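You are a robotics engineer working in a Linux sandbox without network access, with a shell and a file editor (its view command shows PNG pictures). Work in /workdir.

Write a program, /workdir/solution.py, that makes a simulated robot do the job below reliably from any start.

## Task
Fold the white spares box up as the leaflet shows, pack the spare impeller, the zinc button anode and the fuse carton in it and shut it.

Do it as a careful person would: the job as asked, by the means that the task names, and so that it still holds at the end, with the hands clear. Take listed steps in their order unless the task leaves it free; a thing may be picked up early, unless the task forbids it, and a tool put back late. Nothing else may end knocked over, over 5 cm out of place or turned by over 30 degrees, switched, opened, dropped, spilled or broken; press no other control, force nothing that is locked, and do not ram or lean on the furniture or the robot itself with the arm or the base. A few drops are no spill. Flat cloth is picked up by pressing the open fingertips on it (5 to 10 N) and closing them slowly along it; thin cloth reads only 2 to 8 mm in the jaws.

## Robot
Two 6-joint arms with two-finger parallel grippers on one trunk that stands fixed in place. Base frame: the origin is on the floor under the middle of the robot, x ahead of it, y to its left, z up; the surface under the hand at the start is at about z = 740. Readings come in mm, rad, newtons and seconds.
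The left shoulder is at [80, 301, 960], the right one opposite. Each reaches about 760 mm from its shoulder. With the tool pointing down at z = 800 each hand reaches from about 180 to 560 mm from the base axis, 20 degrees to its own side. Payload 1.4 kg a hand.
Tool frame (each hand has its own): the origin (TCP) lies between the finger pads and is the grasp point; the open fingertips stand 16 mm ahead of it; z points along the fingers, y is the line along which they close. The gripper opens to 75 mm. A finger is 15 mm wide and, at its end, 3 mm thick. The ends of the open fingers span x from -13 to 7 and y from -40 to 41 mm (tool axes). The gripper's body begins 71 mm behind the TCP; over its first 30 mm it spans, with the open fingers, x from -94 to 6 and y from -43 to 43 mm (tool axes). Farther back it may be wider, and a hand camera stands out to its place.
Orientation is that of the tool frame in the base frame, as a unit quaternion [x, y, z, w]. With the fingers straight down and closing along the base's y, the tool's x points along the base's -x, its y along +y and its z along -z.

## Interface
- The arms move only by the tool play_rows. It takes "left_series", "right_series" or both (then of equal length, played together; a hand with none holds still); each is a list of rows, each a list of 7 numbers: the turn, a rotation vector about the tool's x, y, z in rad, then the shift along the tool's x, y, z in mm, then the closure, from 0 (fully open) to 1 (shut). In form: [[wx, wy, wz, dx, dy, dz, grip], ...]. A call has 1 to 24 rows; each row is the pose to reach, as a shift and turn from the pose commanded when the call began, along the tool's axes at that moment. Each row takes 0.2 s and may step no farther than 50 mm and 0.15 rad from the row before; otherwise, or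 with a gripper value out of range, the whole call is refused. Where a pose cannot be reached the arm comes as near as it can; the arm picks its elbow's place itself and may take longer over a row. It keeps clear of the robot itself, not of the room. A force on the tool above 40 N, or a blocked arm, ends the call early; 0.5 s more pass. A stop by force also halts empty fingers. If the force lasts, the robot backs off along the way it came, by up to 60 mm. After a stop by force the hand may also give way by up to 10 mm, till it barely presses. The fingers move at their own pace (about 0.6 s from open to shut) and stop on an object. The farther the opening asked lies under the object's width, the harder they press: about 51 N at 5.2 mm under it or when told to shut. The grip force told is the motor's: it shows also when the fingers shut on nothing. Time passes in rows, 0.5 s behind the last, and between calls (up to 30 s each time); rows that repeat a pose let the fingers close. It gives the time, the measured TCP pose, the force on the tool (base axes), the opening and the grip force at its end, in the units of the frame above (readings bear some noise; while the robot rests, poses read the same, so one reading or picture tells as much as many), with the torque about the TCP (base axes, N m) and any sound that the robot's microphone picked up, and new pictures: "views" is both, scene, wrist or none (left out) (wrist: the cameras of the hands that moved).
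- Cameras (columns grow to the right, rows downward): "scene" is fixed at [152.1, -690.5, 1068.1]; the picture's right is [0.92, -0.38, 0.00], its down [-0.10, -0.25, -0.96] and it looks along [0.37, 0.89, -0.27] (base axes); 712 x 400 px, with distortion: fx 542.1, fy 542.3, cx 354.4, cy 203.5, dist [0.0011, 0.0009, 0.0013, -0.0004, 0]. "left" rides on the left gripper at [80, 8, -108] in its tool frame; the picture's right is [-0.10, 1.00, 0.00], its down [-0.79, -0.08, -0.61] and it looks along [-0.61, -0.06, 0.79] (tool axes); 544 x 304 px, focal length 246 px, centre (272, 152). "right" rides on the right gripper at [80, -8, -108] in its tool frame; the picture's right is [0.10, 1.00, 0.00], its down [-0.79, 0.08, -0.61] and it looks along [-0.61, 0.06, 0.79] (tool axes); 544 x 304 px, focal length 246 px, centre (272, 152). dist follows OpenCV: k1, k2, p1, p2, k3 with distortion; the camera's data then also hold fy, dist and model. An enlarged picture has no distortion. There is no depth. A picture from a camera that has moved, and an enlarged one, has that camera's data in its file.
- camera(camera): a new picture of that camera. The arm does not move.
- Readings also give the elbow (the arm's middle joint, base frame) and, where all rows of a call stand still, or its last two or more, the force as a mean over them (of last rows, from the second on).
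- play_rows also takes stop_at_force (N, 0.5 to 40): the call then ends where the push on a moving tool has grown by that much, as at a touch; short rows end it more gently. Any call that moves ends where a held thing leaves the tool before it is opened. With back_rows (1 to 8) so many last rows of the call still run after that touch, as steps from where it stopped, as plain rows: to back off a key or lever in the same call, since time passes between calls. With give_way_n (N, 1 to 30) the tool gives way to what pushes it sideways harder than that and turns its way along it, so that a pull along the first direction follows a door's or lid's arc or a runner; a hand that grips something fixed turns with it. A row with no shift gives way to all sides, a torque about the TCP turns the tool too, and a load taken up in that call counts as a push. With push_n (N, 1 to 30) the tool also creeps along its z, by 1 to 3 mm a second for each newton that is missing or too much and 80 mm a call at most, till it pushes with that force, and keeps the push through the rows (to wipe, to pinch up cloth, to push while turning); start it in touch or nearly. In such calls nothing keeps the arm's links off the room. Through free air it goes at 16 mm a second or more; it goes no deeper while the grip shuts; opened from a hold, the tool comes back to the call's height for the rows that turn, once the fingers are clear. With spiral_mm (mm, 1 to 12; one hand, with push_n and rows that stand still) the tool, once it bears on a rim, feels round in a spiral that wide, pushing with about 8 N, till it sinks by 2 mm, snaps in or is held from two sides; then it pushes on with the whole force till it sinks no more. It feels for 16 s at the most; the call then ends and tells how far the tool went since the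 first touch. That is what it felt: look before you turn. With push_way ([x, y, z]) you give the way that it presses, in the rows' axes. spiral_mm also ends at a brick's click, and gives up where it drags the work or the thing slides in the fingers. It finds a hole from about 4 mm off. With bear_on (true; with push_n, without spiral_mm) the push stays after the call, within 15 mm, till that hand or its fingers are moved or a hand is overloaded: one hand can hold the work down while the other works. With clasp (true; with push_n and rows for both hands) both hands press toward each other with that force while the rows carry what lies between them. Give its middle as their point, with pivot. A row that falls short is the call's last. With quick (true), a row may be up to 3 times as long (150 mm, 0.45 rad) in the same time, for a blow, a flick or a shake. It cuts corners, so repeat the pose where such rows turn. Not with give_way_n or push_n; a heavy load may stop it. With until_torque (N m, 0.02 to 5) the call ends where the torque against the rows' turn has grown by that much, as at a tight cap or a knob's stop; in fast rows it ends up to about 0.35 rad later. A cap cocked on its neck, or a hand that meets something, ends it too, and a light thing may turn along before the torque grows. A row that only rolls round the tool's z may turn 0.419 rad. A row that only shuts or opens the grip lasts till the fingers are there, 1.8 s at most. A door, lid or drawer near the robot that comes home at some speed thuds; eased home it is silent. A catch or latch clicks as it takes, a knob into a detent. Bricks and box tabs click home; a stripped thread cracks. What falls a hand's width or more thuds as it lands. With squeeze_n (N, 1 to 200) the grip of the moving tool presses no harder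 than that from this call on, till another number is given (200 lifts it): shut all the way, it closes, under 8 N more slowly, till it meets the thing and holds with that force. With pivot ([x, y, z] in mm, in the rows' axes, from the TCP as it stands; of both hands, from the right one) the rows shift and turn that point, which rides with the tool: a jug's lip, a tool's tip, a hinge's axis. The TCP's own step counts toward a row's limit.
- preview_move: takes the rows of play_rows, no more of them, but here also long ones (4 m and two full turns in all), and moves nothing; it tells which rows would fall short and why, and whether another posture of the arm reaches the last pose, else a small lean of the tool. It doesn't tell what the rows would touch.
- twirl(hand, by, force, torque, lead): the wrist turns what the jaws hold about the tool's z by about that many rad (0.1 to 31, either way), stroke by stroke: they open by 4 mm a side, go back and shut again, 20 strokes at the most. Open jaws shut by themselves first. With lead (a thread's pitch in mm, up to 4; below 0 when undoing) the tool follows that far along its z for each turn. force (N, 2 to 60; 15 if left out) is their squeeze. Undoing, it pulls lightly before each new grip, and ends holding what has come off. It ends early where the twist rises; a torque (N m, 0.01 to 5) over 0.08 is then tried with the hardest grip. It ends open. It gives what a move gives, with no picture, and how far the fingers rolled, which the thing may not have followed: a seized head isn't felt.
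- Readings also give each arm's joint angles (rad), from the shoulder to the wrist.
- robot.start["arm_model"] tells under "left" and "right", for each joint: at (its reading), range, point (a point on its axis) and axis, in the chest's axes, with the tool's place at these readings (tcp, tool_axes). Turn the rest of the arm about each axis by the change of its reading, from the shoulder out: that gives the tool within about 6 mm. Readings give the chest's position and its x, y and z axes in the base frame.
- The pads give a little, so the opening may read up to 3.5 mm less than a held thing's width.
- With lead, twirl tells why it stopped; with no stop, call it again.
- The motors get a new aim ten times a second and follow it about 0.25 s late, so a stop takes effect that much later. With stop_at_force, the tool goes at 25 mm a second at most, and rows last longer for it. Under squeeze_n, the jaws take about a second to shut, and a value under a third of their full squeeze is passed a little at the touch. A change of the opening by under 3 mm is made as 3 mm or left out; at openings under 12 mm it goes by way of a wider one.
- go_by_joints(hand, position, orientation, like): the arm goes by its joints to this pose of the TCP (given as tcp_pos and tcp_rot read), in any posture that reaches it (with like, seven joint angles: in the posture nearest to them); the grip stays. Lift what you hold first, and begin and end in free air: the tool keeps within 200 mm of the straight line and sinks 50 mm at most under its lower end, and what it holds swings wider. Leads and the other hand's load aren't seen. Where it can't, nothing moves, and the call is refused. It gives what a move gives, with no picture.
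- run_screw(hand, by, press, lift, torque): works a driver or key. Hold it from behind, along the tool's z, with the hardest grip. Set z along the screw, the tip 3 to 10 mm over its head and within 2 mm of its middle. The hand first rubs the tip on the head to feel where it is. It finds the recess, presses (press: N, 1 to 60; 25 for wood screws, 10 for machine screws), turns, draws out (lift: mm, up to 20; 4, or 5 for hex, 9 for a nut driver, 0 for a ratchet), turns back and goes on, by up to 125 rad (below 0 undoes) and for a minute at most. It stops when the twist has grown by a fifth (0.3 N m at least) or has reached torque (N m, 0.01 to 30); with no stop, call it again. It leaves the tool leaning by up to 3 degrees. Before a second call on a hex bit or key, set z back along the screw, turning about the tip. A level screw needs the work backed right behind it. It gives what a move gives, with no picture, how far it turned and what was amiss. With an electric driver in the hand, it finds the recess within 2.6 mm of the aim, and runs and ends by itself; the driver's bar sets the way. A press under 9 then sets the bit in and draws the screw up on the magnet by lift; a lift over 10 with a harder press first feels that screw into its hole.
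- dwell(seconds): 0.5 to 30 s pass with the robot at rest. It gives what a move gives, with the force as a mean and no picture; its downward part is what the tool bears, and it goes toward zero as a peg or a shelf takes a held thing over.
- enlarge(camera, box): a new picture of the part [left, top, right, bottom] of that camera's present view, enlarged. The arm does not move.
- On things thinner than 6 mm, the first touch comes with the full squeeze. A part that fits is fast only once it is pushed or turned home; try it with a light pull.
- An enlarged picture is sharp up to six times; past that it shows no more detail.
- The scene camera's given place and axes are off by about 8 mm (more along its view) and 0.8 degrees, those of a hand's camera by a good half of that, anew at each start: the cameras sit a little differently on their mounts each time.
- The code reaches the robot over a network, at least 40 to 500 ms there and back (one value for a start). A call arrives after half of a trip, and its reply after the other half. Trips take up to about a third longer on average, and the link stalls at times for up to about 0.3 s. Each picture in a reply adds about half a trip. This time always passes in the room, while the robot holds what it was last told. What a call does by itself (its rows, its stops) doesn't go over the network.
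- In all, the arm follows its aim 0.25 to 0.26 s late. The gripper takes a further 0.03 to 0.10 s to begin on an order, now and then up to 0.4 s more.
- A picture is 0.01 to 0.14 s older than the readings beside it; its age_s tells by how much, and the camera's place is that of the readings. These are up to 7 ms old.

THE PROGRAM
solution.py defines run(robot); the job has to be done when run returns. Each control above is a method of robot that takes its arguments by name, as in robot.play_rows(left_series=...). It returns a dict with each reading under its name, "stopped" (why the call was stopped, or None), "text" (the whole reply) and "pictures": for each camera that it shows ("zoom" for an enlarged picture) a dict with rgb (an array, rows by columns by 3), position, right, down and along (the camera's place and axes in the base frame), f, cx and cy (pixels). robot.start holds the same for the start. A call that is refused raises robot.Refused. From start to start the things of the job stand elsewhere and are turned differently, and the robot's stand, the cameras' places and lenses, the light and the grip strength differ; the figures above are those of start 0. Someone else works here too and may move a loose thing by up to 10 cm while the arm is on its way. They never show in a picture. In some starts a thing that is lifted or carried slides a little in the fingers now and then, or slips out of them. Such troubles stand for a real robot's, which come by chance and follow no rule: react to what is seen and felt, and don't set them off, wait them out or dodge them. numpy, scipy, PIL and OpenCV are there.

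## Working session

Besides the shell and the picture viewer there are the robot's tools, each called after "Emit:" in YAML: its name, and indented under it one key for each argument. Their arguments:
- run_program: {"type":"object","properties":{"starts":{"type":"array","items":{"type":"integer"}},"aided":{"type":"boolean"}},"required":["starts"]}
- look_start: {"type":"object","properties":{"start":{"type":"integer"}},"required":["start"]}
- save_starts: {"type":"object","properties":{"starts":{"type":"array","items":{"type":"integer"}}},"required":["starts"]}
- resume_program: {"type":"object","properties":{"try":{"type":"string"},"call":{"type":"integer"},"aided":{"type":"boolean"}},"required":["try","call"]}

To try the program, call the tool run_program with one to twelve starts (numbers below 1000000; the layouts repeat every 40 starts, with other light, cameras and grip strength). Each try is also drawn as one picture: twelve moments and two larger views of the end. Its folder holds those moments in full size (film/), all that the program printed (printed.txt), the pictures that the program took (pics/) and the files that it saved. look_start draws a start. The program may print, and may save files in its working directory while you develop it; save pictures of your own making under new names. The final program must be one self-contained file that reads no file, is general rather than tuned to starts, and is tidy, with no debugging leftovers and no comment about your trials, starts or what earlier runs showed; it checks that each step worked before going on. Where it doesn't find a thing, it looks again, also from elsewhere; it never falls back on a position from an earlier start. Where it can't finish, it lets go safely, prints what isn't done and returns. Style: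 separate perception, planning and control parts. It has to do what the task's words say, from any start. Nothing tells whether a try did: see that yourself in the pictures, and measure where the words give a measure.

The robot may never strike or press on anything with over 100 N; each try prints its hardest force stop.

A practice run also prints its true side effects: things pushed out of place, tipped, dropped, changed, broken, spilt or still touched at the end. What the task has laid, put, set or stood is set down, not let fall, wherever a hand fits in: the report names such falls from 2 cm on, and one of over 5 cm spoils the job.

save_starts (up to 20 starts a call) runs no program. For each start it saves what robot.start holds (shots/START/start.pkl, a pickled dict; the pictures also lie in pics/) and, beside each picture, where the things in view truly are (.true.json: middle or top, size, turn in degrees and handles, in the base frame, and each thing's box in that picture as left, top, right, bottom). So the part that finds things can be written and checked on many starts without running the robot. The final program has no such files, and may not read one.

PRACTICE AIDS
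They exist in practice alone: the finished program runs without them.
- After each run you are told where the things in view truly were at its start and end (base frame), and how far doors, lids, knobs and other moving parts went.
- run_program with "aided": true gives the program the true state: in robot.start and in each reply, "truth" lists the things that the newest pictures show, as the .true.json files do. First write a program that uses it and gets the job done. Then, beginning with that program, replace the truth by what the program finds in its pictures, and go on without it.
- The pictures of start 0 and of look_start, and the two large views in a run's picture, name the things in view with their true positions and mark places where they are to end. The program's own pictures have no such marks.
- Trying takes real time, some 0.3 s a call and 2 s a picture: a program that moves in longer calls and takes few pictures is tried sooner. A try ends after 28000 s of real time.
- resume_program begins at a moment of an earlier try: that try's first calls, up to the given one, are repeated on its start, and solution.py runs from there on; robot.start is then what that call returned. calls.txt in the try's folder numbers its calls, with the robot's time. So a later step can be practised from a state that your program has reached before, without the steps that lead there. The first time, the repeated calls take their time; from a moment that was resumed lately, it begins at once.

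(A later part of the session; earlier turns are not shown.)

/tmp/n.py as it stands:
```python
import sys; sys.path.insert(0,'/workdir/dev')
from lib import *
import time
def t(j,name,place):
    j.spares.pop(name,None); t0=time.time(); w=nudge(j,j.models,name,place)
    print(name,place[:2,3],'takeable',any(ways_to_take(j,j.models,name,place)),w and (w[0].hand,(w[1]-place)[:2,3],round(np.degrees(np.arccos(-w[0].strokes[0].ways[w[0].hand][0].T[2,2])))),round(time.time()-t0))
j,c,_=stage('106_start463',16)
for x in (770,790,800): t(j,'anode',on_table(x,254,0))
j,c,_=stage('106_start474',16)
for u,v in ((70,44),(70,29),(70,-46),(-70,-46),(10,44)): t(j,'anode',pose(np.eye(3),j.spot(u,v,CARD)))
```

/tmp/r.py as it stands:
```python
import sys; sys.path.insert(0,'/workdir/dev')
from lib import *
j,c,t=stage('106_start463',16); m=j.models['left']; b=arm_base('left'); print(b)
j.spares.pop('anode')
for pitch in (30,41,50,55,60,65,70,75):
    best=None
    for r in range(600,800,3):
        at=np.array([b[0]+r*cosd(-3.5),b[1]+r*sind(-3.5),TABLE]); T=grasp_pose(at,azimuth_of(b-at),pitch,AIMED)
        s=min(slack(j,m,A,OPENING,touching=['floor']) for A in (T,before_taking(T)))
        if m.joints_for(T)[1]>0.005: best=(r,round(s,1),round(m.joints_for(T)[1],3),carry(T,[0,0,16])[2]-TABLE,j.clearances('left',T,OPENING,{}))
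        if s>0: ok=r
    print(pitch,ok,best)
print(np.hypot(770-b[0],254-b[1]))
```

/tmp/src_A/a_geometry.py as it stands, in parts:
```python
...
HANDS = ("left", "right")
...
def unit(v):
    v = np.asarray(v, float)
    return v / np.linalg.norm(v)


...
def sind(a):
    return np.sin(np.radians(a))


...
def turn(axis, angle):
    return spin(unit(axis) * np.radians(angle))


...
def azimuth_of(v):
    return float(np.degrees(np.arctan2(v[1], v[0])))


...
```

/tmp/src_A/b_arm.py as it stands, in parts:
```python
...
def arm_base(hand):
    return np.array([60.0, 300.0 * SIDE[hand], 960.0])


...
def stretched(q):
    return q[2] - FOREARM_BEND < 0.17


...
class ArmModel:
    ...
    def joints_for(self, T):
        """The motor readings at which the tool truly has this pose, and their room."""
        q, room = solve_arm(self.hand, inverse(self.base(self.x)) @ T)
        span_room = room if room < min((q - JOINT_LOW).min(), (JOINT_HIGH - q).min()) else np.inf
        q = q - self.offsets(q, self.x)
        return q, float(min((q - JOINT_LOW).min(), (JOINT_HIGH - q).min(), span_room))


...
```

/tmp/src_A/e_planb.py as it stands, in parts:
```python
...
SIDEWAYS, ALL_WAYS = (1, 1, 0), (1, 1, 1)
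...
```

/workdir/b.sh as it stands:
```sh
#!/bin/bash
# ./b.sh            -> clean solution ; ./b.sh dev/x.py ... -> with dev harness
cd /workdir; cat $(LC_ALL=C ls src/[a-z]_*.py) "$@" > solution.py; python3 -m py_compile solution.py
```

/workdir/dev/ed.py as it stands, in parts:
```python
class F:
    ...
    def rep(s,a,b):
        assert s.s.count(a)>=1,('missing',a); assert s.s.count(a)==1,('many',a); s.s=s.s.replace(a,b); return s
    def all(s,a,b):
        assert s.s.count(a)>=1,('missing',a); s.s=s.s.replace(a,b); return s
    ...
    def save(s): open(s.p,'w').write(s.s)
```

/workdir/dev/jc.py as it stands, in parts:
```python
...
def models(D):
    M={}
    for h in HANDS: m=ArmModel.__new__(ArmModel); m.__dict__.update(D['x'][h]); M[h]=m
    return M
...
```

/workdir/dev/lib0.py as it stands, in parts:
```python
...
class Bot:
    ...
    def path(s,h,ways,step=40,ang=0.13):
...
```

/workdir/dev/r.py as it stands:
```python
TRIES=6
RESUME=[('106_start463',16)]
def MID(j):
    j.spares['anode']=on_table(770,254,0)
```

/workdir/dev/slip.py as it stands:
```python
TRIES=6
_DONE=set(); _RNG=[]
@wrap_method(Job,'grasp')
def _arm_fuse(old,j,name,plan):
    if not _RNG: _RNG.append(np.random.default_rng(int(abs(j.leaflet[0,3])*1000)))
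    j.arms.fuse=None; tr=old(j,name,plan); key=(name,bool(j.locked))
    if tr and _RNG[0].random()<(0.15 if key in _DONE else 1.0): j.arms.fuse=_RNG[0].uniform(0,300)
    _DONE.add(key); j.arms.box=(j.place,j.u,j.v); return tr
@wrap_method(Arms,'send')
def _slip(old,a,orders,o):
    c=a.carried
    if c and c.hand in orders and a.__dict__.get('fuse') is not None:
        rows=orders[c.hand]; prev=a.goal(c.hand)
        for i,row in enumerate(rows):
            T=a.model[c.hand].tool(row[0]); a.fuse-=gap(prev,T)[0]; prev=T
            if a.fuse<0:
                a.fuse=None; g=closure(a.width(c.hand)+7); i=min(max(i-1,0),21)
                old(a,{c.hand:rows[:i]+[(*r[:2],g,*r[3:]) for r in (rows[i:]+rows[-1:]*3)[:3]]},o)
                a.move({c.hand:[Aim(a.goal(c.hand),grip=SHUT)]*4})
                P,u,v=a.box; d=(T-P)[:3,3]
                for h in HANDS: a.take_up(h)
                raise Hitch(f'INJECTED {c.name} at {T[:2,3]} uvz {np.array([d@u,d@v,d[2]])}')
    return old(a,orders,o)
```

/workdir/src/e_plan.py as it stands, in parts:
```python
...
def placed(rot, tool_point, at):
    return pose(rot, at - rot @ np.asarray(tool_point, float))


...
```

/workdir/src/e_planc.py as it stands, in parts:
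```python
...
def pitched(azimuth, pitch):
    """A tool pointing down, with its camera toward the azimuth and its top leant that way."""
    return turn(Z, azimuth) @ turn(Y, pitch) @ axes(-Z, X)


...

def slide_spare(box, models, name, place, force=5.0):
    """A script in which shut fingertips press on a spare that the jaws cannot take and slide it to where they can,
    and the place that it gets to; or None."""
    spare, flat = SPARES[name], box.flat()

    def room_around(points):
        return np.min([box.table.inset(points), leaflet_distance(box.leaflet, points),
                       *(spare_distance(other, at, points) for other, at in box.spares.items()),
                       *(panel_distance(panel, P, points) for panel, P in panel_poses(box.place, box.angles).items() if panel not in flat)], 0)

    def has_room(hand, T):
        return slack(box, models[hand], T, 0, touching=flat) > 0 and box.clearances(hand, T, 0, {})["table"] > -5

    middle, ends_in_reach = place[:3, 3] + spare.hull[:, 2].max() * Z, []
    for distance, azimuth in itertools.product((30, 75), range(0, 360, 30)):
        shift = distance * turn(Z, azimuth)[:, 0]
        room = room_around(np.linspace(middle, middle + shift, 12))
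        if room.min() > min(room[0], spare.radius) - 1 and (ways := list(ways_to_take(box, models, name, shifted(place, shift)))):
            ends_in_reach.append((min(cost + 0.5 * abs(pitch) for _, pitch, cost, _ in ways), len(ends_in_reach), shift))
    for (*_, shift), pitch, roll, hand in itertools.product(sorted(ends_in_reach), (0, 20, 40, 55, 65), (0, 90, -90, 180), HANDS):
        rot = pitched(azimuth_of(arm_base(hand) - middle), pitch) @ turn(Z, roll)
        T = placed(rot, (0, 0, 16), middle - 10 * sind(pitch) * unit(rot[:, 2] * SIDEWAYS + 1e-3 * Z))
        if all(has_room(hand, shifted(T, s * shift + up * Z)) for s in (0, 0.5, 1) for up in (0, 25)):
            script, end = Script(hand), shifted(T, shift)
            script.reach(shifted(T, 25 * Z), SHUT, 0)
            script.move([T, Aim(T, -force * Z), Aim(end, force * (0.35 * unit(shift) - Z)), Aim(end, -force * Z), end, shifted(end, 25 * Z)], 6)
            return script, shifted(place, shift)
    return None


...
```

Emit:
resume_program:
  try: "106_start463"
  call: 523
  aided: true

```text
start 463: the program ran to its end; ended at 2259 s after 230 calls; force stops 1, the hardest at 40 N; side effects: none; picture: runs/109_start463/film.png
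truly, at the start (base frame, mm): white spares box middle [527.0, 37.0, 741.0], turned 157.0 degrees; spare impeller middle [525.0, 357.0, 751.0], turned -77.0 degrees; white spares box inside top [527.0, 36.0, 743.0], turned 157.0 degrees; zinc button anode middle [721.0, 238.0, 750.0], turned -2.0 degrees; fuse carton middle [510.0, -398.0, 750.0], turned 57.0 degrees; white spares box right lid wing middle [345.0, -108.0, 741.0], turned to 0.0 degrees (shut 90.0, open 0.0); white spares box right back ear middle [374.0, -10.0, 741.0], turned to 0.0 degrees (shut 90.0, open 0.0); white spares box lid middle [450.0, -149.0, 741.0], turned to 0.0 degrees (shut 90.0, open 0.0); white spares box lid flap middle [414.0, -235.0, 741.0], turned to 0.0 degrees (shut 90.0, open 0.0); white spares box back wall middle [488.0, -58.0, 741.0], turned to -0.0 degrees (shut 90.0, open 0.0); white spares box right side middle [414.0, 85.0, 741.0], turned to 0.0 degrees (shut 90.0, open 0.0); white spares box right front ear middle [453.0, 179.0, 741.0], turned to -0.0 degrees (shut 90.0, open 0.0); white spares box left lid wing middle [552.0, -195.0, 741.0], turned to 0.0 degrees (shut 90.0, open 0.0); white spares box left back ear middle [601.0, -105.0, 741.0], turned to 0.0 degrees (shut 90.0, open 0.0); white spares box front wall middle [567.0, 132.0, 741.0], turned to -0.0 degrees (shut 90.0, open 0.0); white spares box wall top middle [579.0, 160.0, 741.0], turned to -0.0 degrees (shut 90.0, open 0.0)
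truly, at the end (base frame, mm): white spares box wall top middle [405.0, 201.0, 795.0], turned to 88.1 degrees (shut 90.0, open 0.0)
truly, parts that move: white spares box right lid wing turns from 90 (shut) to 0 (open) degrees: 0 at the start, 0 to 149.2 on the way, 88.6 at the end; white spares box right back ear turns from 90 (shut) to 0 (open) degrees: 0 at the start, -38.8 to 146 on the way, 89.5 at the end; white spares box lid turns from 90 (shut) to 0 (open) degrees: 0 at the start, -0.2 to 92.1 on the way, 92.1 at the end; white spares box lid flap turns from 90 (shut) to 0 (open) degrees: 0 at the start, -18.7 to 121.7 on the way, 87.6 at the end; white spares box back wall turns from 90 (shut) to 0 (open) degrees: -0 at the start, -0.7 to 90.5 on the way, 87.6 at the end; white spares box right side turns from 90 (shut) to 0 (open) degrees: 0 at the start, 0 to 149.4 on the way, 89.6 at the end; white spares box right front ear turns from 90 (shut) to 0 (open) degrees: -0 at the start, -39.4 to 145.8 on the way, 89.6 at the end; white spares box left lid wing turns from 90 (shut) to 0 (open) degrees: 0 at the start, -0.3 to 150.2 on the way, 89.2 at the end
A try failed, as no hand can take the anode into the box
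A try failed, as stopped in row 11 (left hand): the force on the tool passed its limit at 40 N (the readings are from after the stop); the commanded pose is now the measured one
A try failed, as no hand can take the anode into the box
ALL DONE 742
```

```bash
cd /workdir; cut -c1-190 $(ls -d runs/109*)/log.txt | head -24; cat dev/mock2.py
```

```text
resumed /workdir/runs/106_start463/stage16.pkl.gz
  sites tray (400,60,180.0)=24 | lid (386,0,180.0)=24 | wing+ (456,140,180.0)=24 | wing- (456,140,168.0)=24 | flap (456,140,-174.0)=24 | shut (414,120,-174.0)=24
STAGE 17 pack the anode call 515 clock 1600 23:12:03
  spares 517 l anode(770,256,0.0) err[-3.2 -0. ]
  grasp anode 517 None
  spares 519 l anode(770,256,0.0) err[-3.2 -0. ]
  grasp anode 519 None
  script slide_spare 519-526 w0.4
  look 528 l1 (414,122,-173.0) mis 0.89 d0.7  [2s] err(0.1,1.0,-0.4) 
  spares 530 l anode(774,259,0.0) err[0.8 3. ]
  grasp anode 530 None
  spares 532 l anode(770,258,0.0) err[-2.7  1.5]
  grasp anode 532 None
  script slide_spare 532-539 w0.0
  look 541 l1 (416,124,-172.6) mis 0.88 d0.8  [2s] err(-1.3,-0.3,-0.1) 
  spares 543 l anode(772,259,0.0) err[-0.2  3. ]
  grasp anode 543 None
  spares 545 l anode(771,254,0.0) err[-1.7 -1.5]
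  grasp anode 545 None
  script slide_spare 545-550 w0.0
  look 552 l1 (415,123,-172.9) mis 0.85 d0.8  [2s] err(-0.0,0.9,-0.3) 
  PRINT A try failed, as no hand can take the anode into the box
  look 555 l1 (415,123,-172.8) mis 0.86 d0.7  [2s] err(-0.0,0.7,-0.2) 
  spares 557 l anode(772,260,0.0) err[-1.2  3.5]
"""kinematic dry run with true perception: python3 dev/mock2.py LAYOUT..."""
import sys,pickle,os,json,time,numpy as np
os.makedirs('/tmp/mock',exist_ok=True); os.chdir('/tmp/mock'); sys.path.insert(0,'/workdir/dev')
from lib import *
from lib import _G
L=pickle.load(open('/workdir/layouts.pkl','rb'))
REAL=pickle.load(open('/workdir/real.pkl','rb')) if os.path.exists('/workdir/real.pkl') else {}
class Refused(Exception): pass
class M:
    Refused=Refused
    def __init__(m,st): m.start=st; m.r=dict(st); m.aim={h:forward(h,joints_read(h,st)) for h in HANDS}; m.calls=0; m.w=None
    def put(m,h,T):
        q,room=solve_arm(h,T); sg=SIDE[h]; m.aim[h]=T
        m.r[h+'_joint angles']=[-sg*q[0],q[1],0,q[2],q[3],np.pi/2+sg*q[4],-sg*q[5]]; return room,q
    def play_rows(m,**k):
        m.r=dict(m.r,stopped=None,text=''); m.calls+=1
        for h in HANDS:
            rows=k.get(h+'_series')
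            if rows:
                A=m.aim[h]; prev=A; assert len(rows)<=24
                for r in rows:
                    T=A@pose(spin(r[:3]),r[3:6]); d,a=gap(prev,T); prev=T
                    assert d<50 and a<8.59
                    m.put(h,T)
                m.r[h+'_grip_width']=75*(1-rows[-1][6])
        return m.r
    def dwell(m,seconds): return m.r
FULL=os.environ.get('FULL'); NOTE={}; CUR=['']
def note(k,v):
    k=CUR[0]+':'+k
    if v<NOTE.get(k,1e9): NOTE[k]=round(v)
_play=Arms.play
def play(a,series,**o):
    j=J[0]
    for h,rows in series.items():
        g=opposite(h)
        for i,(q,push,grip) in enumerate(rows):
            if i%3 and i<len(rows)-1: continue
            oth=a.model[g].tool(series[g][min(i,len(series[g])-1)][0]) if g in series else a.goal(g)
            c=j.clearances(h,a.model[h].tool(q),75*(1-grip),{},(oth,a.width(g))); c.pop('table'); c.pop('spares',0)
            c['joint']=np.degrees(min((q-JOINT_LOW).min(),(JOINT_HIGH-q).min()))
            for k,v in c.items():
                if v<(-8 if k=='arm' else -2): note(k,v)
    _play(a,series,**o)
Arms.play=play; Arms.settle=lambda *a,**k:None
J=[None]
class MJ(Job):
    def survey(j,again):
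        j.calibration=Calibration(j.models); d=L[j.s]; j.arms.play({h:[(PARK[h],NO_PUSH,OPEN)] for h in HANDS}); j.set_place(d['B'])
        if j.s in REAL: j.leaflet,j.table,j.spares=REAL[j.s][0],Table(*REAL[j.s][1]),dict(REAL[j.s][2])
        else:
            j.leaflet=d['L']; j.table=Table(*d['o'][:3]); T=things(j.s)
            for k,n in {'spare impeller':'impeller','zinc button anode':'anode','fuse carton':'carton'}.items(): j.spares[n]=on_table(*T[k]['centre'][:2],T[k].get('yaw',0))
        j.bench=Bench(j.place); j.bench.votes['all']+=5; j.bench.votes['table']+=5
        j.sites=plan_sites(j,j.models)
    def calibrate(j,*a): pass
    def look(j,hands,subject=(),doubt=1):
        h=hands[0]; j.otherwise={}
        if opposite(h) not in j.busy: j.park(opposite(h))
        q=j.box_view(j.models[h],j.arms.hands(),subject,[]) if FULL else j.plain_view(j.models[h],j.place[:3,3],320,j.arms.hands()[opposite(h)])
        if q is None: note('noview',0)
        else: j.travel(h,q)
        j.seen=True
    def photograph(j,c): return type("P",(),{"pose":j.arms.at(c)@j.models[c].mount,"shows_table":lambda s,p:np.zeros(len(p),bool)})()
    def feel_table(j,h,T): j.arms.move({h:[T]}); return 0.0
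    def holds_spare(j): return True
    def see_spares(j,p,*x): return list(j.spares)
    def check_grip(j,*a): pass
    def box_picture(j,h): return None
    def travel(j,h,q,grip=None):
        Job.travel(j,h,q,grip)
    def perform(j,s):
        s.strokes=[k._replace(reads=None) for k in s.strokes]; Job.perform(j,s); j.arms.clicks+=1
    def level_way(j,m,a,b,*x):
        w=Job.level_way(j,m,a,b,*x); e=shifted(b,(a[2,3]-b[2,3])*Z); n=2+int(gap(a,e)[0]/29); T=blend(a,e,min(1,(len(w)+1)/(n-1))); c=j.clearances(m.hand,T,x[0],j.panels(),x[1]); c['joint']=400*m.joints_for(T)[1]; k=min(c,key=c.get)
        j.moves.append(f"L{gap(a,w[-1])[0] if w else 0:.0f}/{gap(a,b)[0]:.0f}:{k}"); return w
    def set_aside(j,name,taken):
        a=j.spares[name]; Job.set_aside(j,name,taken); j.moves.append(f"{name[0]}{a[:2,3].round().astype(int)}>{j.spares[name][:2,3].round().astype(int)}".replace(' ',','))
_G['locate_box']=lambda *a:type('F',(),{'misfit':lambda s:9})()
for s in map(int,sys.argv[1:]):
    if L[s]['L'] is None and s not in REAL: print(s,'no leaflet'); continue
    r=M(start(s)); j=MJ(Arms(r)); j.s=s; j.moves=[]; J[0]=j; NOTE.clear(); t=time.time(); res='ok'
    try:
        for k,(what,act) in enumerate(j.stages()): CUR[0]=str(k); j.persist(act)
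    except Trouble as e: res=f'TROUBLE {what}: {e}'; print(j.leaflet[:2,3],yaw_of(j.leaflet),{n:(x.place[:2,3],yaw_of(x.place)) for n,x in j.sites.items()},{n:p[:2,3] for n,p in j.spares.items()})
    except KeyError as e: res='nodata'
    print(s,res,f"{time.time()-t:.0f}s c{r.calls}",' '.join(f"{n[0]}{x.place[0,3]:.0f},{x.place[1,3]:.0f}={x.score:.0f}" for n,x in j.sites.items() if n=='tray' or x.score<8),*j.moves,NOTE,flush=True)
```

```bash
cd /workdir && grep -n "slide_spare\|spares\|PRINT\|TEXT" runs/109_start463/log.txt | cut -c1-150 | sed -n 9,40p; cat dev/sent.py; python3 dev/sent.py 109_start463 520 540; grep -n "^STIFFNESS" src/*.py
```

```text
20:  script slide_spare 545-550 w0.0
22:  PRINT A try failed, as no hand can take the anode into the box
24:  spares 557 l anode(772,260,0.0) err[-1.2  3.5]
26:  spares 559 l anode(772,260,0.0) err[-2.2  3.5]
28:  script slide_spare 559-566 w0.0
30:  spares 570 l anode(772,260,0.0) err[-1.2  4. ]
32:  spares 572 l anode(771,256,0.0) err[-2.7 -0.5]
34:   TEXT 578 stopped in row 11 (left hand): the force on the tool passed its limit at 40 N 
35:  script slide_spare 572-578 w0.0
36:  PRINT A try failed, as stopped in row 11 (left hand): the force on the tool passed its limit at 40 N (the readings are from after the stop); the 
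38:  spares 584 l anode(770,260,0.0) err[-3.7  3.5]
40:  spares 586 l anode(770,260,0.0) err[-4.2  4. ]
42:  script slide_spare 586-593 w0.0
44:  spares 597 l anode(774,259,0.0) err[-0.2  3. ]
46:  spares 599 l anode(770,256,0.0) err[-3.7 -0. ]
48:  script slide_spare 599-606 w0.0
50:  spares 613 l anode(770,259,0.0) err[-3.7  3. ]
52:  spares 615 l anode(774,258,0.0) err[-0.2  1.5]
54:  script slide_spare 615-622 w0.0
56:  PRINT A try failed, as no hand can take the anode into the box
58:  spares 629 l anode(736,261,0.0) err[-2.2  1.9]
60:  spares 631 l anode(738,262,0.0) err[-0.2  2.4]
61:  spares 636 l anode(734,260,0.0) err[-4.2  0.4]
65:  spares 650 l anode(506,403,0.0) err[3.4 4.3]
66:  spares 655 l anode(505,401,0.0) err[1.9 2.3]
73:  spares 672 r carton(512,-401,55.5) err[ 3.4 -1.7]
74:  spares 676 r carton(512,-400,55.5) err[ 3.4 -0.7]
90:  PRINT ALL DONE 742
import sys; sys.path.insert(0,'/workdir/dev')
from lib import *
run,a,b=sys.argv[1],int(sys.argv[2]),int(sys.argv[3])
S=pickle.load(open(f'/workdir/runs/{run}/sent.pkl','rb'))
for c,H,o in S:
    if a<=c<=b:
        print(c,*[f"{h[0]} at{H[h][0][:3,3].round().astype(int)} d{(H[h][0]-H[h][1])[:3,3].round().astype(int)} r{np.degrees(spin_of((inverse(H[h][1])@H[h][0])[:3,:3])).round().astype(int)} f{H[h][2].round().astype(int)} F{H[h][5].round().astype(int)} w{H[h][3]:.1f}" for h in o])
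520 l at[547 270 898] d[-2 -2  3] r[0 0 1] f[ 0  0 -1] F[0 0 0] w0.4
521 l at[748 255 800] d[ 0 -2  4] r[0 0 0] f[ 1  0 -1] F[-2  0  0] w0.4
522 l at[750 258 797] d[2 0 1] r[0 0 0] f[ 2  0 -1] F[-1  0  1] w0.4
523 l at[749 256 794] d[ 0 -1 -2] r[0 0 0] f[0 0 0] F[1 0 1] w0.4
524 l at[746 258 789] d[-2  0 -7] r[0 1 0] f[0 0 1] F[-6  0  0] w0.4
525 l at[693 258 752] d[-12   1 -19] r[0 3 0] f[-2  0 -2] F[4 1 1] w0.4
526 l at[669 258 794] d[-4  1 -2] r[0 1 0] f[1 0 0] F[ 0  0 -1] w0.4
527 l at[440 129 841] d[-5  3 -3] r[ 1 -1  0] f[ 1  0 -1] F[-1  1  0] w74.9
529 l at[592 273 850] d[-4  3  1] r[0 1 0] f[ 1  0 -1] F[-3  0 -1] w74.9
531 l at[545 274 892] d[-4  2 -3] r[0 1 0] f[0 0 1] F[1 0 0] w74.9
533 l at[546 274 894] d[-3  2  0] r[1 0 0] f[0 0 1] F[ 2 -1  0] w0.0
534 l at[748 259 801] d[0 0 4] r[0 0 0] f[ 3  0 -2] F[ 0 -1  0] w0.0
535 l at[748 259 794] d[ 0  0 -3] r[0 0 0] f[ 2  0 -1] F[-1  0  0] w0.0
536 l at[748 260 791] d[-1  1 -5] r[0 0 0] f[-3  0  2] F[2 0 1] w0.0
537 l at[749 259 794] d[ 0  0 -2] r[0 0 0] f[ 2  0 -1] F[-5  1  0] w0.0
538 l at[695 261 754] d[-11   2 -17] r[0 3 0] f[-2  0 -3] F[8 1 0] w0.0
539 l at[673 259 796] d[-1  0  0] r[0 1 0] f[1 0 0] F[-2  0 -2] w0.0
540 l at[444 126 847] d[0 1 4] r[0 0 0] f[ 1  0 -3] F[-1  0  0] w74.9
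src/b_arm.py:12:STIFFNESS = np.array([80.0, 80.0, 80.0, 10.0, 10.0, 10.0]) * 1000.0  # N mm / rad
```

```bash
cd /workdir && python3 dev/sent.py 109_start463 574 579 && cat > /tmp/ed3.py <<'EOF'
import sys; sys.path.insert(0,'dev')
from ed import F
F('src/e_planc.py').rep('''    for (*_, shift), pitch, roll, hand in itertools.product(sorted(ends_in_reach), (0, 20, 40, 55, 65), (0, 90, -90, 180), HANDS):
        rot = pitched(azimuth_of(arm_base(hand) - middle), pitch) @ turn(Z, roll)
        T = placed(rot, (0, 0, 16), middle - 10 * sind(pitch) * unit(rot[:, 2] * SIDEWAYS + 1e-3 * Z))
        if all(''','''    options = itertools.product(sorted(ends_in_reach), (7, 0, -7), (0, 20, 40, 55, 62, 68), (90, -90, 0, 180), HANDS)
    for (*_, shift), beyond, pitch, roll, hand in options:
        rot = pitched(azimuth_of(arm_base(hand) - middle), pitch) @ turn(Z, roll)
        T = placed(rot, (0, 0, 16), middle + beyond * rot[:, 2] * SIDEWAYS)
        if not stretched(models[hand].joints_for(T)[0]) and all(''').rep("name, place, force=5.0","name, place, force=6.0").save()
EOF
python3 /tmp/ed3.py && sed -i 's/nudge(j,/slide_spare(j,/; s/for x in (770,790,800)/for x in (760,770,780,790,800)/; s/,round(time.time()-t0))/,w and carry(w[0].strokes[1].ways[w[0].hand][0].T,(0,0,16))-place[:3,3],w and w[0].strokes[1].ways[w[0].hand][0].T[:3,0],round(time.time()-t0))/' /tmp/n.py && python3 /tmp/n.py
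```

```text
574 l at[752 256 809] d[ 2 -1 13] r[ 0 -1  0] f[ 3  0 -3] F[1 0 1] w0.0
575 l at[748 258 791] d[-1  1 -6] r[0 0 0] f[0 0 0] F[-3  0  0] w0.0
576 l at[749 257 790] d[-1  0 -6] r[0 0 0] f[0 0 0] F[-2  0 -1] w0.0
577 l at[749 257 791] d[-1  0 -5] r[0 0 0] f[-1  0  1] F[ 2  1 -1] w0.0
578 l at[738 258 765] d[10  1 -6] r[0 1 0] f[ 6 -1 -8] F[-3  0  1] w0.0
579 l at[699 260 790] d[-2  0 -1] r[0 0 0] f[-1  0  1] F[ 4  0 -1] w0.0
anode [760. 254.] takeable False ('left', array([-64.95,  37.5 ]), 55) [ 5.72 -0.38 22.  ] [ 0.07  1.   -0.  ] 1
anode [770. 254.] takeable False ('left', array([-75.,   0.]), 55) [ 5.72 -0.37 22.  ] [ 0.06  1.   -0.  ] 1
anode [780. 254.] takeable False ('left', array([-75.,   0.]), 55) [ 5.72 -0.37 22.  ] [ 0.06  1.   -0.  ] 1
anode [790. 254.] takeable False ('left', array([-64.95,  37.5 ]), 62) [ 6.17 -0.39 22.  ] [ 0.06  1.   -0.  ] 1
anode [800. 254.] takeable False ('left', array([-64.95,  37.5 ]), 68) [ 0.  0. 22.] [ 0.06  1.   -0.  ] 1
anode [466.69 156.35] takeable False ('left', array([-37.5 , -64.95]), 0) [ 0.  0. 22.] [0.33 0.94 0.  ] 2
anode [468.39 141.44] takeable True ('left', array([-37.5 , -64.95]), 0) [ 0.  0. 22.] [0.36 0.93 0.  ] 2
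anode [476.85  66.92] takeable False ('left', array([-64.95,  37.5 ]), 0) [ 0.  0. 22.] [-0.49 -0.87  0.  ] 2
anode [337.74  51.13] takeable True ('left', array([64.95, 37.5 ]), 0) [ 0.  0. 22.] [-0.67 -0.74  0.  ] 2
anode [407.08 149.58] takeable False ('left', array([30.,  0.]), 0) [ 0.  0. 22.] [0.4  0.92 0.  ] 2
```

```bash
cd /workdir && echo "UNTIL=17" >> dev/r.py && ./b.sh dev/h.py dev/r.py
```

```text
(no output)
```

Emit:
resume_program:
  try: "106_start463"
  call: 523
  aided: true

```text
start 463: the program ran to its end; ended at 1726 s after 59 calls; force stops 0; side effects: none; picture: runs/110_start463/film.png
truly, at the start (base frame, mm): white spares box middle [527.0, 37.0, 741.0], turned 157.0 degrees; spare impeller middle [525.0, 357.0, 751.0], turned -77.0 degrees; white spares box inside top [527.0, 36.0, 743.0], turned 157.0 degrees; zinc button anode middle [721.0, 238.0, 750.0], turned -2.0 degrees; fuse carton middle [510.0, -398.0, 750.0], turned 57.0 degrees; white spares box right lid wing middle [345.0, -108.0, 741.0], turned to 0.0 degrees (shut 90.0, open 0.0); white spares box right back ear middle [374.0, -10.0, 741.0], turned to 0.0 degrees (shut 90.0, open 0.0); white spares box lid middle [450.0, -149.0, 741.0], turned to 0.0 degrees (shut 90.0, open 0.0); white spares box lid flap middle [414.0, -235.0, 741.0], turned to 0.0 degrees (shut 90.0, open 0.0); white spares box back wall middle [488.0, -58.0, 741.0], turned to -0.0 degrees (shut 90.0, open 0.0); white spares box right side middle [414.0, 85.0, 741.0], turned to 0.0 degrees (shut 90.0, open 0.0); white spares box right front ear middle [453.0, 179.0, 741.0], turned to -0.0 degrees (shut 90.0, open 0.0); white spares box left lid wing middle [552.0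, -195.0, 741.0], turned to 0.0 degrees (shut 90.0, open 0.0); white spares box left back ear middle [601.0, -105.0, 741.0], turned to 0.0 degrees (shut 90.0, open 0.0); white spares box front wall middle [567.0, 132.0, 741.0], turned to -0.0 degrees (shut 90.0, open 0.0); white spares box wall top middle [579.0, 160.0, 741.0], turned to -0.0 degrees (shut 90.0, open 0.0)
truly, at the end (base frame, mm): white spares box middle [415.0, 125.0, 741.0], turned -172.0 degrees; spare impeller middle [374.0, 138.0, 754.0], turned 114.0 degrees; white spares box inside top [415.0, 123.0, 743.0], turned -172.0 degrees; zinc button anode middle [451.0, 151.0, 753.0], turned -81.0 degrees; fuse carton middle [510.0, -398.0, 750.0], turned 57.0 degrees; white spares box wall top middle [405.0, 197.0, 795.0], turned to 88.2 degrees (shut 90.0, open 0.0); white spares box left side middle [511.0, 137.0, 768.0], turned to 89.2 degrees (shut 90.0, open 0.0); white spares box inner wall middle [406.0, 194.0, 769.0], turned to 91.1 degrees (shut 90.0, open 0.0); white spares box left back ear middle [492.0, 59.0, 768.0], turned to 87.0 degrees (shut 90.0, open 0.0); white spares box front wall middle [405.0, 201.0, 768.0], turned to 89.5 degrees (shut 90.0, open 0.0); white spares box back wall middle [428.0, 25.0, 754.0], turned to 27.0 degrees (shut 90.0, open 0.0); white spares box right back ear middle [358.0, 42.0, 768.0], turned to 87.0 degrees (shut 90.0, open 0.0); white spares box right side middle [319.0, 112.0, 768.0], turned to 89.6 degrees (shut 90.0, open 0.0); white spares box left lid wing middle [530.0, -36.0, 825.0], turned to 89.7 degrees (shut 90.0, open 0.0); white spares box lid middle [439.0, -57.0, 806.0], turned to 7.6 degrees (shut 90.0, open 0.0); white spares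 box right lid wing middle [347.0, -60.0, 825.0], turned to 89.1 degrees (shut 90.0, open 0.0)
truly, parts that move: white spares box right lid wing turns from 90 (shut) to 0 (open) degrees: 0 at the start, 0 to 89.1 on the way, 89.1 at the end; white spares box right back ear turns from 90 (shut) to 0 (open) degrees: 0 at the start, 0 to 87 on the way, 87 at the end; white spares box lid turns from 90 (shut) to 0 (open) degrees: 0 at the start, 0 to 7.6 on the way, 7.6 at the end; white spares box lid flap turns from 90 (shut) to 0 (open) degrees: 0 at the start, 0 to 72.3 on the way, 72.3 at the end; white spares box back wall turns from 90 (shut) to 0 (open) degrees: -0 at the start, -0 to 27 on the way, 27 at the end; white spares box right side turns from 90 (shut) to 0 (open) degrees: 0 at the start, 0 to 89.6 on the way, 89.6 at the end; white spares box right front ear turns from 90 (shut) to 0 (open) degrees: -0 at the start, -0 to -0 on the way, -0 at the end; white spares box left lid wing turns from 90 (shut) to 0 (open) degrees: 0 at the start, 0 to 89.7 on the way, 89.7 at the end
A try failed, as stopped in row 16 (left hand): the arm was blocked (hand on something outside); the commanded pose is now the measured one
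```

```bash
cd /workdir; cut -c1-150 $(ls -d runs/110*)/log.txt | sed -n 3,24p; python3 dev/sent.py 110_start463 520 526
```

```text
STAGE 17 pack the anode call 515 clock 1600 23:21:50
  spares 517 l anode(770,256,0.0) err[-2.7  0.5]
  grasp anode 517 None
  spares 519 l anode(770,257,0.0) err[-3.2  1. ]
  grasp anode 519 None
   TEXT 525 stopped in row 16 (left hand): the arm was blocked (hand on something outside); the commanded pose is now the measured one
  script slide_spare 519-525 w0.4
  PRINT A try failed, as stopped in row 16 (left hand): the arm was blocked (hand on something outside); the commanded pose is now the measured one
  look 529 l1 (415,124,-172.5) mis 0.92 d0.8  [2s] err(-0.9,-0.0,0.0) w+:93/89
  spares 531 l anode(734,264,0.0) err[-3.2  3.4]
  grasp anode 531 None
  spares 533 l anode(736,262,0.0) err[-1.7  1.9]
  spares 538 l anode(732,261,0.0) err[-5.2  0.9]
   felt table 540 [-2.1  0.7 -2.6] [ 2.  -0.2 -4.3]
  grasp anode 542 ('left', '(728,261,176.8)', 50, '->', '(495,399,-167.2)', 47.2)
  glance 548 mis 0.92 [0. 0.]
  spares 552 l anode(502,404,0.0) err[0.9 4.8]
  spares 557 l anode(505,402,0.0) err[3.9 3.8]
   felt table 559 [-3.   0.2  0.2] [-0.  -0.3 -3.7]
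  grasp anode 561 ('left', '(502,402,-166.8)', 0, '->', '(452,152,97.5)', 47.2)
  glance 568 mis 1.96 [1.  0.4]
  look 572 l1 (416,125,-172.8) mis 0.85 d0.7  [1s] err(-2.1,-1.1,-0.3) w+:95/89
520 l at[547 270 898] d[-2 -2  4] r[-1  0  1] f[ 0  0 -1] F[-1  0  0] w0.4
521 l at[763 257 800] d[ 1 -1  4] r[0 0 0] f[ 2  0 -1] F[-3  0  0] w0.4
522 l at[764 256 799] d[ 1 -1  3] r[0 0 0] f[ 2  0 -1] F[ 5 -1 -2] w0.4
523 l at[762 258 794] d[ 0  0 -2] r[0 0 0] f[-2  0  1] F[1 0 0] w0.4
524 l at[762 257 794] d[-1  0 -3] r[0 0 0] f[-2  0  2] F[2 1 0] w0.4
525 l at[727 259 774] d[2 2 3] r[-1 -1  0] f[-8  0 -2] F[1 0 0] w0.4
526 l at[684 263 793] d[-6  1 -5] r[ 2  0 -1] f[0 0 2] F[ 4 -1 -1] w22.3
```

```bash
cd /workdir && sed -i 's/end, shifted(end, 25 \* Z)\], 6)/end, shifted(end, 25 * Z)], 4)/' src/e_planc.py && sed -i 's/j.arms.fuse=_RNG\[0\].uniform(0,300)/j.arms.fuse=_RNG[0].uniform(0,300)*(1.5 if j.locked else 1)/' dev/slip.py && ./b.sh dev/h.py dev/slip.py
```

```text
(no output)
```

Emit:
run_program:
  starts: [469,481,483,486,488,489,491,494,495,501,506,516]
  aided: true

```text
start 469: the program ran to its end; ended at 2238 s after 775 calls; force stops 0; side effects: none; picture: runs/111_start469/film.png
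truly, at the start (base frame, mm): white spares box middle [294.0, -216.0, 741.0], turned -55.0 degrees; spare impeller middle [310.0, 36.0, 751.0], turned -51.0 degrees; white spares box inside top [295.0, -215.0, 743.0], turned -55.0 degrees; zinc button anode middle [572.0, -14.0, 750.0], turned -95.0 degrees; white spares box right front ear middle [281.0, -376.0, 741.0], turned to -0.0 degrees (shut 90.0, open 0.0); white spares box left back ear middle [307.0, -56.0, 741.0], turned to 0.0 degrees (shut 90.0, open 0.0); white spares box right side middle [365.0, -317.0, 741.0], turned to 0.0 degrees (shut 90.0, open 0.0); white spares box front wall middle [210.0, -275.0, 741.0], turned to -0.0 degrees (shut 90.0, open 0.0); white spares box wall top middle [185.0, -293.0, 741.0], turned to -0.0 degrees (shut 90.0, open 0.0); white spares box left lid wing middle [396.0, -6.0, 741.0], turned to 0.0 degrees (shut 90.0, open 0.0); white spares box left side middle [223.0, -115.0, 741.0], turned to 0.0 degrees (shut 90.0, open 0.0); white spares box inner wall middle [161.0, -310.0, 741.0], turned to -0.0 degrees (shut 90.0, open 0.0); white spares box back wall middle [378.0, -156.0, 741.0], turned to -0.0 degrees (shut 90.0, open 0.0); white spares box right back ear middle [449.0, -257.0, 741.0], turned to 0.0 degrees (shut 90.0, open 0.0); white spares box lid middle [458.0, -100.0, 741.0], turned to 0.0 degrees (shut 90.0, open 0.0); white spares box left front ear middle [139.0, -174.0, 741.0], turned to -0.0 degrees (shut 90.0, open 0.0)
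truly, at the end (base frame, mm): 
truly, parts that move: white spares box right front ear turns from 90 (shut) to 0 (open) degrees: -0 at the start, -25.6 to 146.2 on the way, 89.6 at the end; white spares box left back ear turns from 90 (shut) to 0 (open) degrees: 0 at the start, -31.7 to 145.8 on the way, 89.5 at the end; white spares box right side turns from 90 (shut) to 0 (open) degrees: 0 at the start, 0 to 145 on the way, 89.4 at the end; white spares box front wall turns from 90 (shut) to 0 (open) degrees: -0 at the start, -0.1 to 90.5 on the way, 89.5 at the end; white spares box wall top turns from 90 (shut) to 0 (open) degrees: -0 at the start, -0 to 98.3 on the way, 87.5 at the end; white spares box left lid wing turns from 90 (shut) to 0 (open) degrees: 0 at the start, 0 to 149.8 on the way, 89 at the end; white spares box left side turns from 90 (shut) to 0 (open) degrees: 0 at the start, 0 to 147.7 on the way, 89.4 at the end; white spares box inner wall turns from 90 (shut) to 0 (open) degrees: -0 at the start, -0 to 109.8 on the way, 91.7 at the end
A try failed, as INJECTED impeller at [ 358.7 -244.7] uvz [ 65.5 -42.2  52.7]
A try failed, as INJECTED anode at [ 499.  -174.5] uvz [  89.7 -199.    47.8]
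A try failed, as INJECTED impeller at [ 385.  -261.4] uvz [-22.3 177.1  54. ]
A try failed, as INJECTED anode at [ 293.  -524.1] uvz [-112.1  444.8   53.9]
ALL DONE 774

start 481: the program ran to its end; ended at 2087 s after 745 calls; force stops 0; side effects: spares fuses is still touched; spares fuses was dropped, not set down; fuse carton was let fall 13 cm into its place; picture: runs/111_start481/film.png
truly, at the start (base frame, mm): white spares box middle [437.0, 131.0, 741.0], turned 159.0 degrees; spare impeller middle [671.0, 283.0, 751.0], turned 45.0 degrees; white spares box inside top [436.0, 129.0, 743.0], turned 159.0 degrees; zinc button anode middle [447.0, 436.0, 750.0], turned 92.0 degrees; fuse carton middle [308.0, -288.0, 750.0], turned -90.0 degrees; white spares box right lid wing middle [260.0, -21.0, 741.0], turned to 0.0 degrees (shut 90.0, open 0.0); white spares box right front ear middle [358.0, 270.0, 741.0], turned to -0.0 degrees (shut 90.0, open 0.0); white spares box lid middle [366.0, -57.0, 741.0], turned to 0.0 degrees (shut 90.0, open 0.0); white spares box lid flap middle [333.0, -145.0, 741.0], turned to 0.0 degrees (shut 90.0, open 0.0); white spares box front wall middle [473.0, 228.0, 741.0], turned to -0.0 degrees (shut 90.0, open 0.0); white spares box right side middle [322.0, 174.0, 741.0], turned to 0.0 degrees (shut 90.0, open 0.0); white spares box wall top middle [484.0, 256.0, 741.0], turned to -0.0 degrees (shut 90.0, open 0.0); white spares box inner wall middle [494.0, 283.0, 741.0], turned to -0.0 degrees (shut 90.0, open 0.0); white spares box right back ear middle [286.0, 78.0, 741.0], turned to 0.0 degrees (shut 90.0, open 0.0); white spares box back wall middle [401.0, 34.0, 741.0], turned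 to -0.0 degrees (shut 90.0, open 0.0); white spares box left lid wing middle [470.0, -100.0, 741.0], turned to 0.0 degrees (shut 90.0, open 0.0)
truly, at the end (base frame, mm): white spares box middle [461.0, 134.0, 741.0], turned 162.0 degrees; spare impeller middle [433.0, 174.0, 754.0], turned -60.0 degrees; white spares box inside top [460.0, 132.0, 743.0], turned 162.0 degrees; zinc button anode middle [501.0, 146.0, 753.0], turned -36.0 degrees; fuse carton middle [487.0, -159.0, 764.0], turned -1.0 degrees; white spares box wall top middle [484.0, 204.0, 795.0], turned to 85.0 degrees (shut 90.0, open 0.0); white spares box inner wall middle [483.0, 200.0, 769.0], turned to 94.2 degrees (shut 90.0, open 0.0); white spares box front wall middle [485.0, 207.0, 768.0], turned to 89.5 degrees (shut 90.0, open 0.0); white spares box right front ear middle [420.0, 225.0, 769.0], turned to 89.6 degrees (shut 90.0, open 0.0); white spares box left lid wing middle [492.0, -64.0, 822.0], turned to 89.6 degrees (shut 90.0, open 0.0); white spares box right side middle [369.0, 164.0, 768.0], turned to 89.0 degrees (shut 90.0, open 0.0); white spares box left side middle [553.0, 104.0, 768.0], turned to 89.0 degrees (shut 90.0, open 0.0); white spares box lid middle [403.0, -42.0, 803.0], turned to 0.7 degrees (shut 90.0, open 0.0); white spares box lid flap middle [385.0, -96.0, 860.0], turned to 72.7 degrees (shut 90.0, open 0.0); white spares box right back ear middle [373.0, 84.0, 769.0], turned to 86.6 degrees (shut 90.0, open 0.0); white spares box left back ear middle [501.0, 42.0, 769.0], turned to 86.4 degrees (shut 90.0, open 0.0)
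truly, parts that move: white spares box right lid wing turns from 90 (shut) to 0 (open) degrees: 0 at the start, 0 to 149.6 on the way, 89.1 at the end; white spares box right front ear turns from 90 (shut) to 0 (open) degrees: -0 at the start, -26.4 to 145 on the way, 89.6 at the end; white spares box lid turns from 90 (shut) to 0 (open) degrees: 0 at the start, -0.3 to 13 on the way, 0.7 at the end; white spares box lid flap turns from 90 (shut) to 0 (open) degrees: 0 at the start, -17.1 to 123 on the way, 72.7 at the end; white spares box front wall turns from 90 (shut) to 0 (open) degrees: -0 at the start, -0.1 to 90.4 on the way, 89.5 at the end; white spares box right side turns from 90 (shut) to 0 (open) degrees: 0 at the start, 0 to 145.4 on the way, 89 at the end; white spares box wall top turns from 90 (shut) to 0 (open) degrees: -0 at the start, -0 to 97.9 on the way, 85 at the end; white spares box inner wall turns from 90 (shut) to 0 (open) degrees: -0 at the start, -0 to 108.4 on the way, 94.2 at the end
A try failed, as INJECTED carton at [ 301.5 -460.2] uvz [  83.9 -602.4   51.7]
A try failed, as INJECTED impeller at [638.7 277.8] uvz [255.4 121.5  50.8]
A try failed, as INJECTED anode at [439.3 426. ] uvz [ 75.  296.1  51.1]
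A try failed, as INJECTED carton at [ 492.5 -175.7] uvz [  52.1 -309.   246.9]
A try failed, as the carton is not in the jaws
A try failed, as the carton is not in the jaws
A try failed, as the carton is not in the jaws
A try failed, as the carton is not in the jaws
A try failed, as the carton is not in the jaws
FAILED pack the carton 745 Trouble('all tries have failed')

start 483: the program ran to its end; ended at 1795 s after 659 calls; force stops 0; side effects: none; picture: runs/111_start483/film.png
truly, at the start (base frame, mm): white spares box middle [453.0, 16.0, 741.0], turned 28.0 degrees; spare impeller middle [489.0, 472.0, 751.0], turned -115.0 degrees; white spares box inside top [452.0, 18.0, 743.0], turned 28.0 degrees; zinc button anode middle [648.0, 288.0, 750.0], turned 3.0 degrees; fuse carton middle [576.0, -324.0, 750.0], turned -6.0 degrees; white spares box left side middle [344.0, -41.0, 741.0], turned to 0.0 degrees (shut 90.0, open 0.0); white spares box left front ear middle [392.0, -132.0, 741.0], turned to -0.0 degrees (shut 90.0, open 0.0); white spares box lid flap middle [316.0, 277.0, 741.0], turned to 0.0 degrees (shut 90.0, open 0.0); white spares box lid middle [359.0, 194.0, 741.0], turned to 0.0 degrees (shut 90.0, open 0.0); white spares box left back ear middle [296.0, 50.0, 741.0], turned to 0.0 degrees (shut 90.0, open 0.0); white spares box left lid wing middle [258.0, 145.0, 741.0], turned to 0.0 degrees (shut 90.0, open 0.0); white spares box front wall middle [501.0, -75.0, 741.0], turned to -0.0 degrees (shut 90.0, open 0.0); white spares box right lid wing middle [457.0, 250.0, 741.0], turned to 0.0 degrees (shut 90.0, open 0.0); white spares box back wall middle [405.0, 108.0, 741.0], turned to -0.0 degrees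 (shut 90.0, open 0.0); white spares box wall top middle [515.0, -102.0, 741.0], turned to -0.0 degrees (shut 90.0, open 0.0); white spares box inner wall middle [529.0, -128.0, 741.0], turned to -0.0 degrees (shut 90.0, open 0.0)
truly, at the end (base frame, mm): white spares box middle [373.0, 37.0, 741.0], turned 7.0 degrees
truly, parts that move: white spares box left side turns from 90 (shut) to 0 (open) degrees: 0 at the start, 0 to 146.9 on the way, 89.3 at the end; white spares box left front ear turns from 90 (shut) to 0 (open) degrees: -0 at the start, -29.4 to 145.5 on the way, 89.6 at the end; white spares box lid flap turns from 90 (shut) to 0 (open) degrees: 0 at the start, -13.9 to 122.4 on the way, 87.9 at the end; white spares box lid turns from 90 (shut) to 0 (open) degrees: 0 at the start, -0.3 to 91.7 on the way, 91.7 at the end; white spares box left back ear turns from 90 (shut) to 0 (open) degrees: 0 at the start, -28 to 146.5 on the way, 89.4 at the end; white spares box left lid wing turns from 90 (shut) to 0 (open) degrees: 0 at the start, 0 to 149.1 on the way, 88.9 at the end; white spares box front wall turns from 90 (shut) to 0 (open) degrees: -0 at the start, -0.1 to 90.5 on the way, 89.5 at the end; white spares box right lid wing turns from 90 (shut) to 0 (open) degrees: 0 at the start, 0 to 148.7 on the way, 88.7 at the end
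A try failed, as INJECTED impeller at [455.8 300.9] uvz [  13.3 -425.3   55.6]
A try failed, as INJECTED anode at [517.  -47.5] uvz [109.2 -83.5 159.6]
A try failed, as INJECTED carton at [422.  -48.9] uvz [39.9 93.5 98.1]
ALL DONE 658

start 486: the program ran to its end; ended at 2007 s after 677 calls; force stops 0; side effects: none; picture: runs/111_start486/film.png
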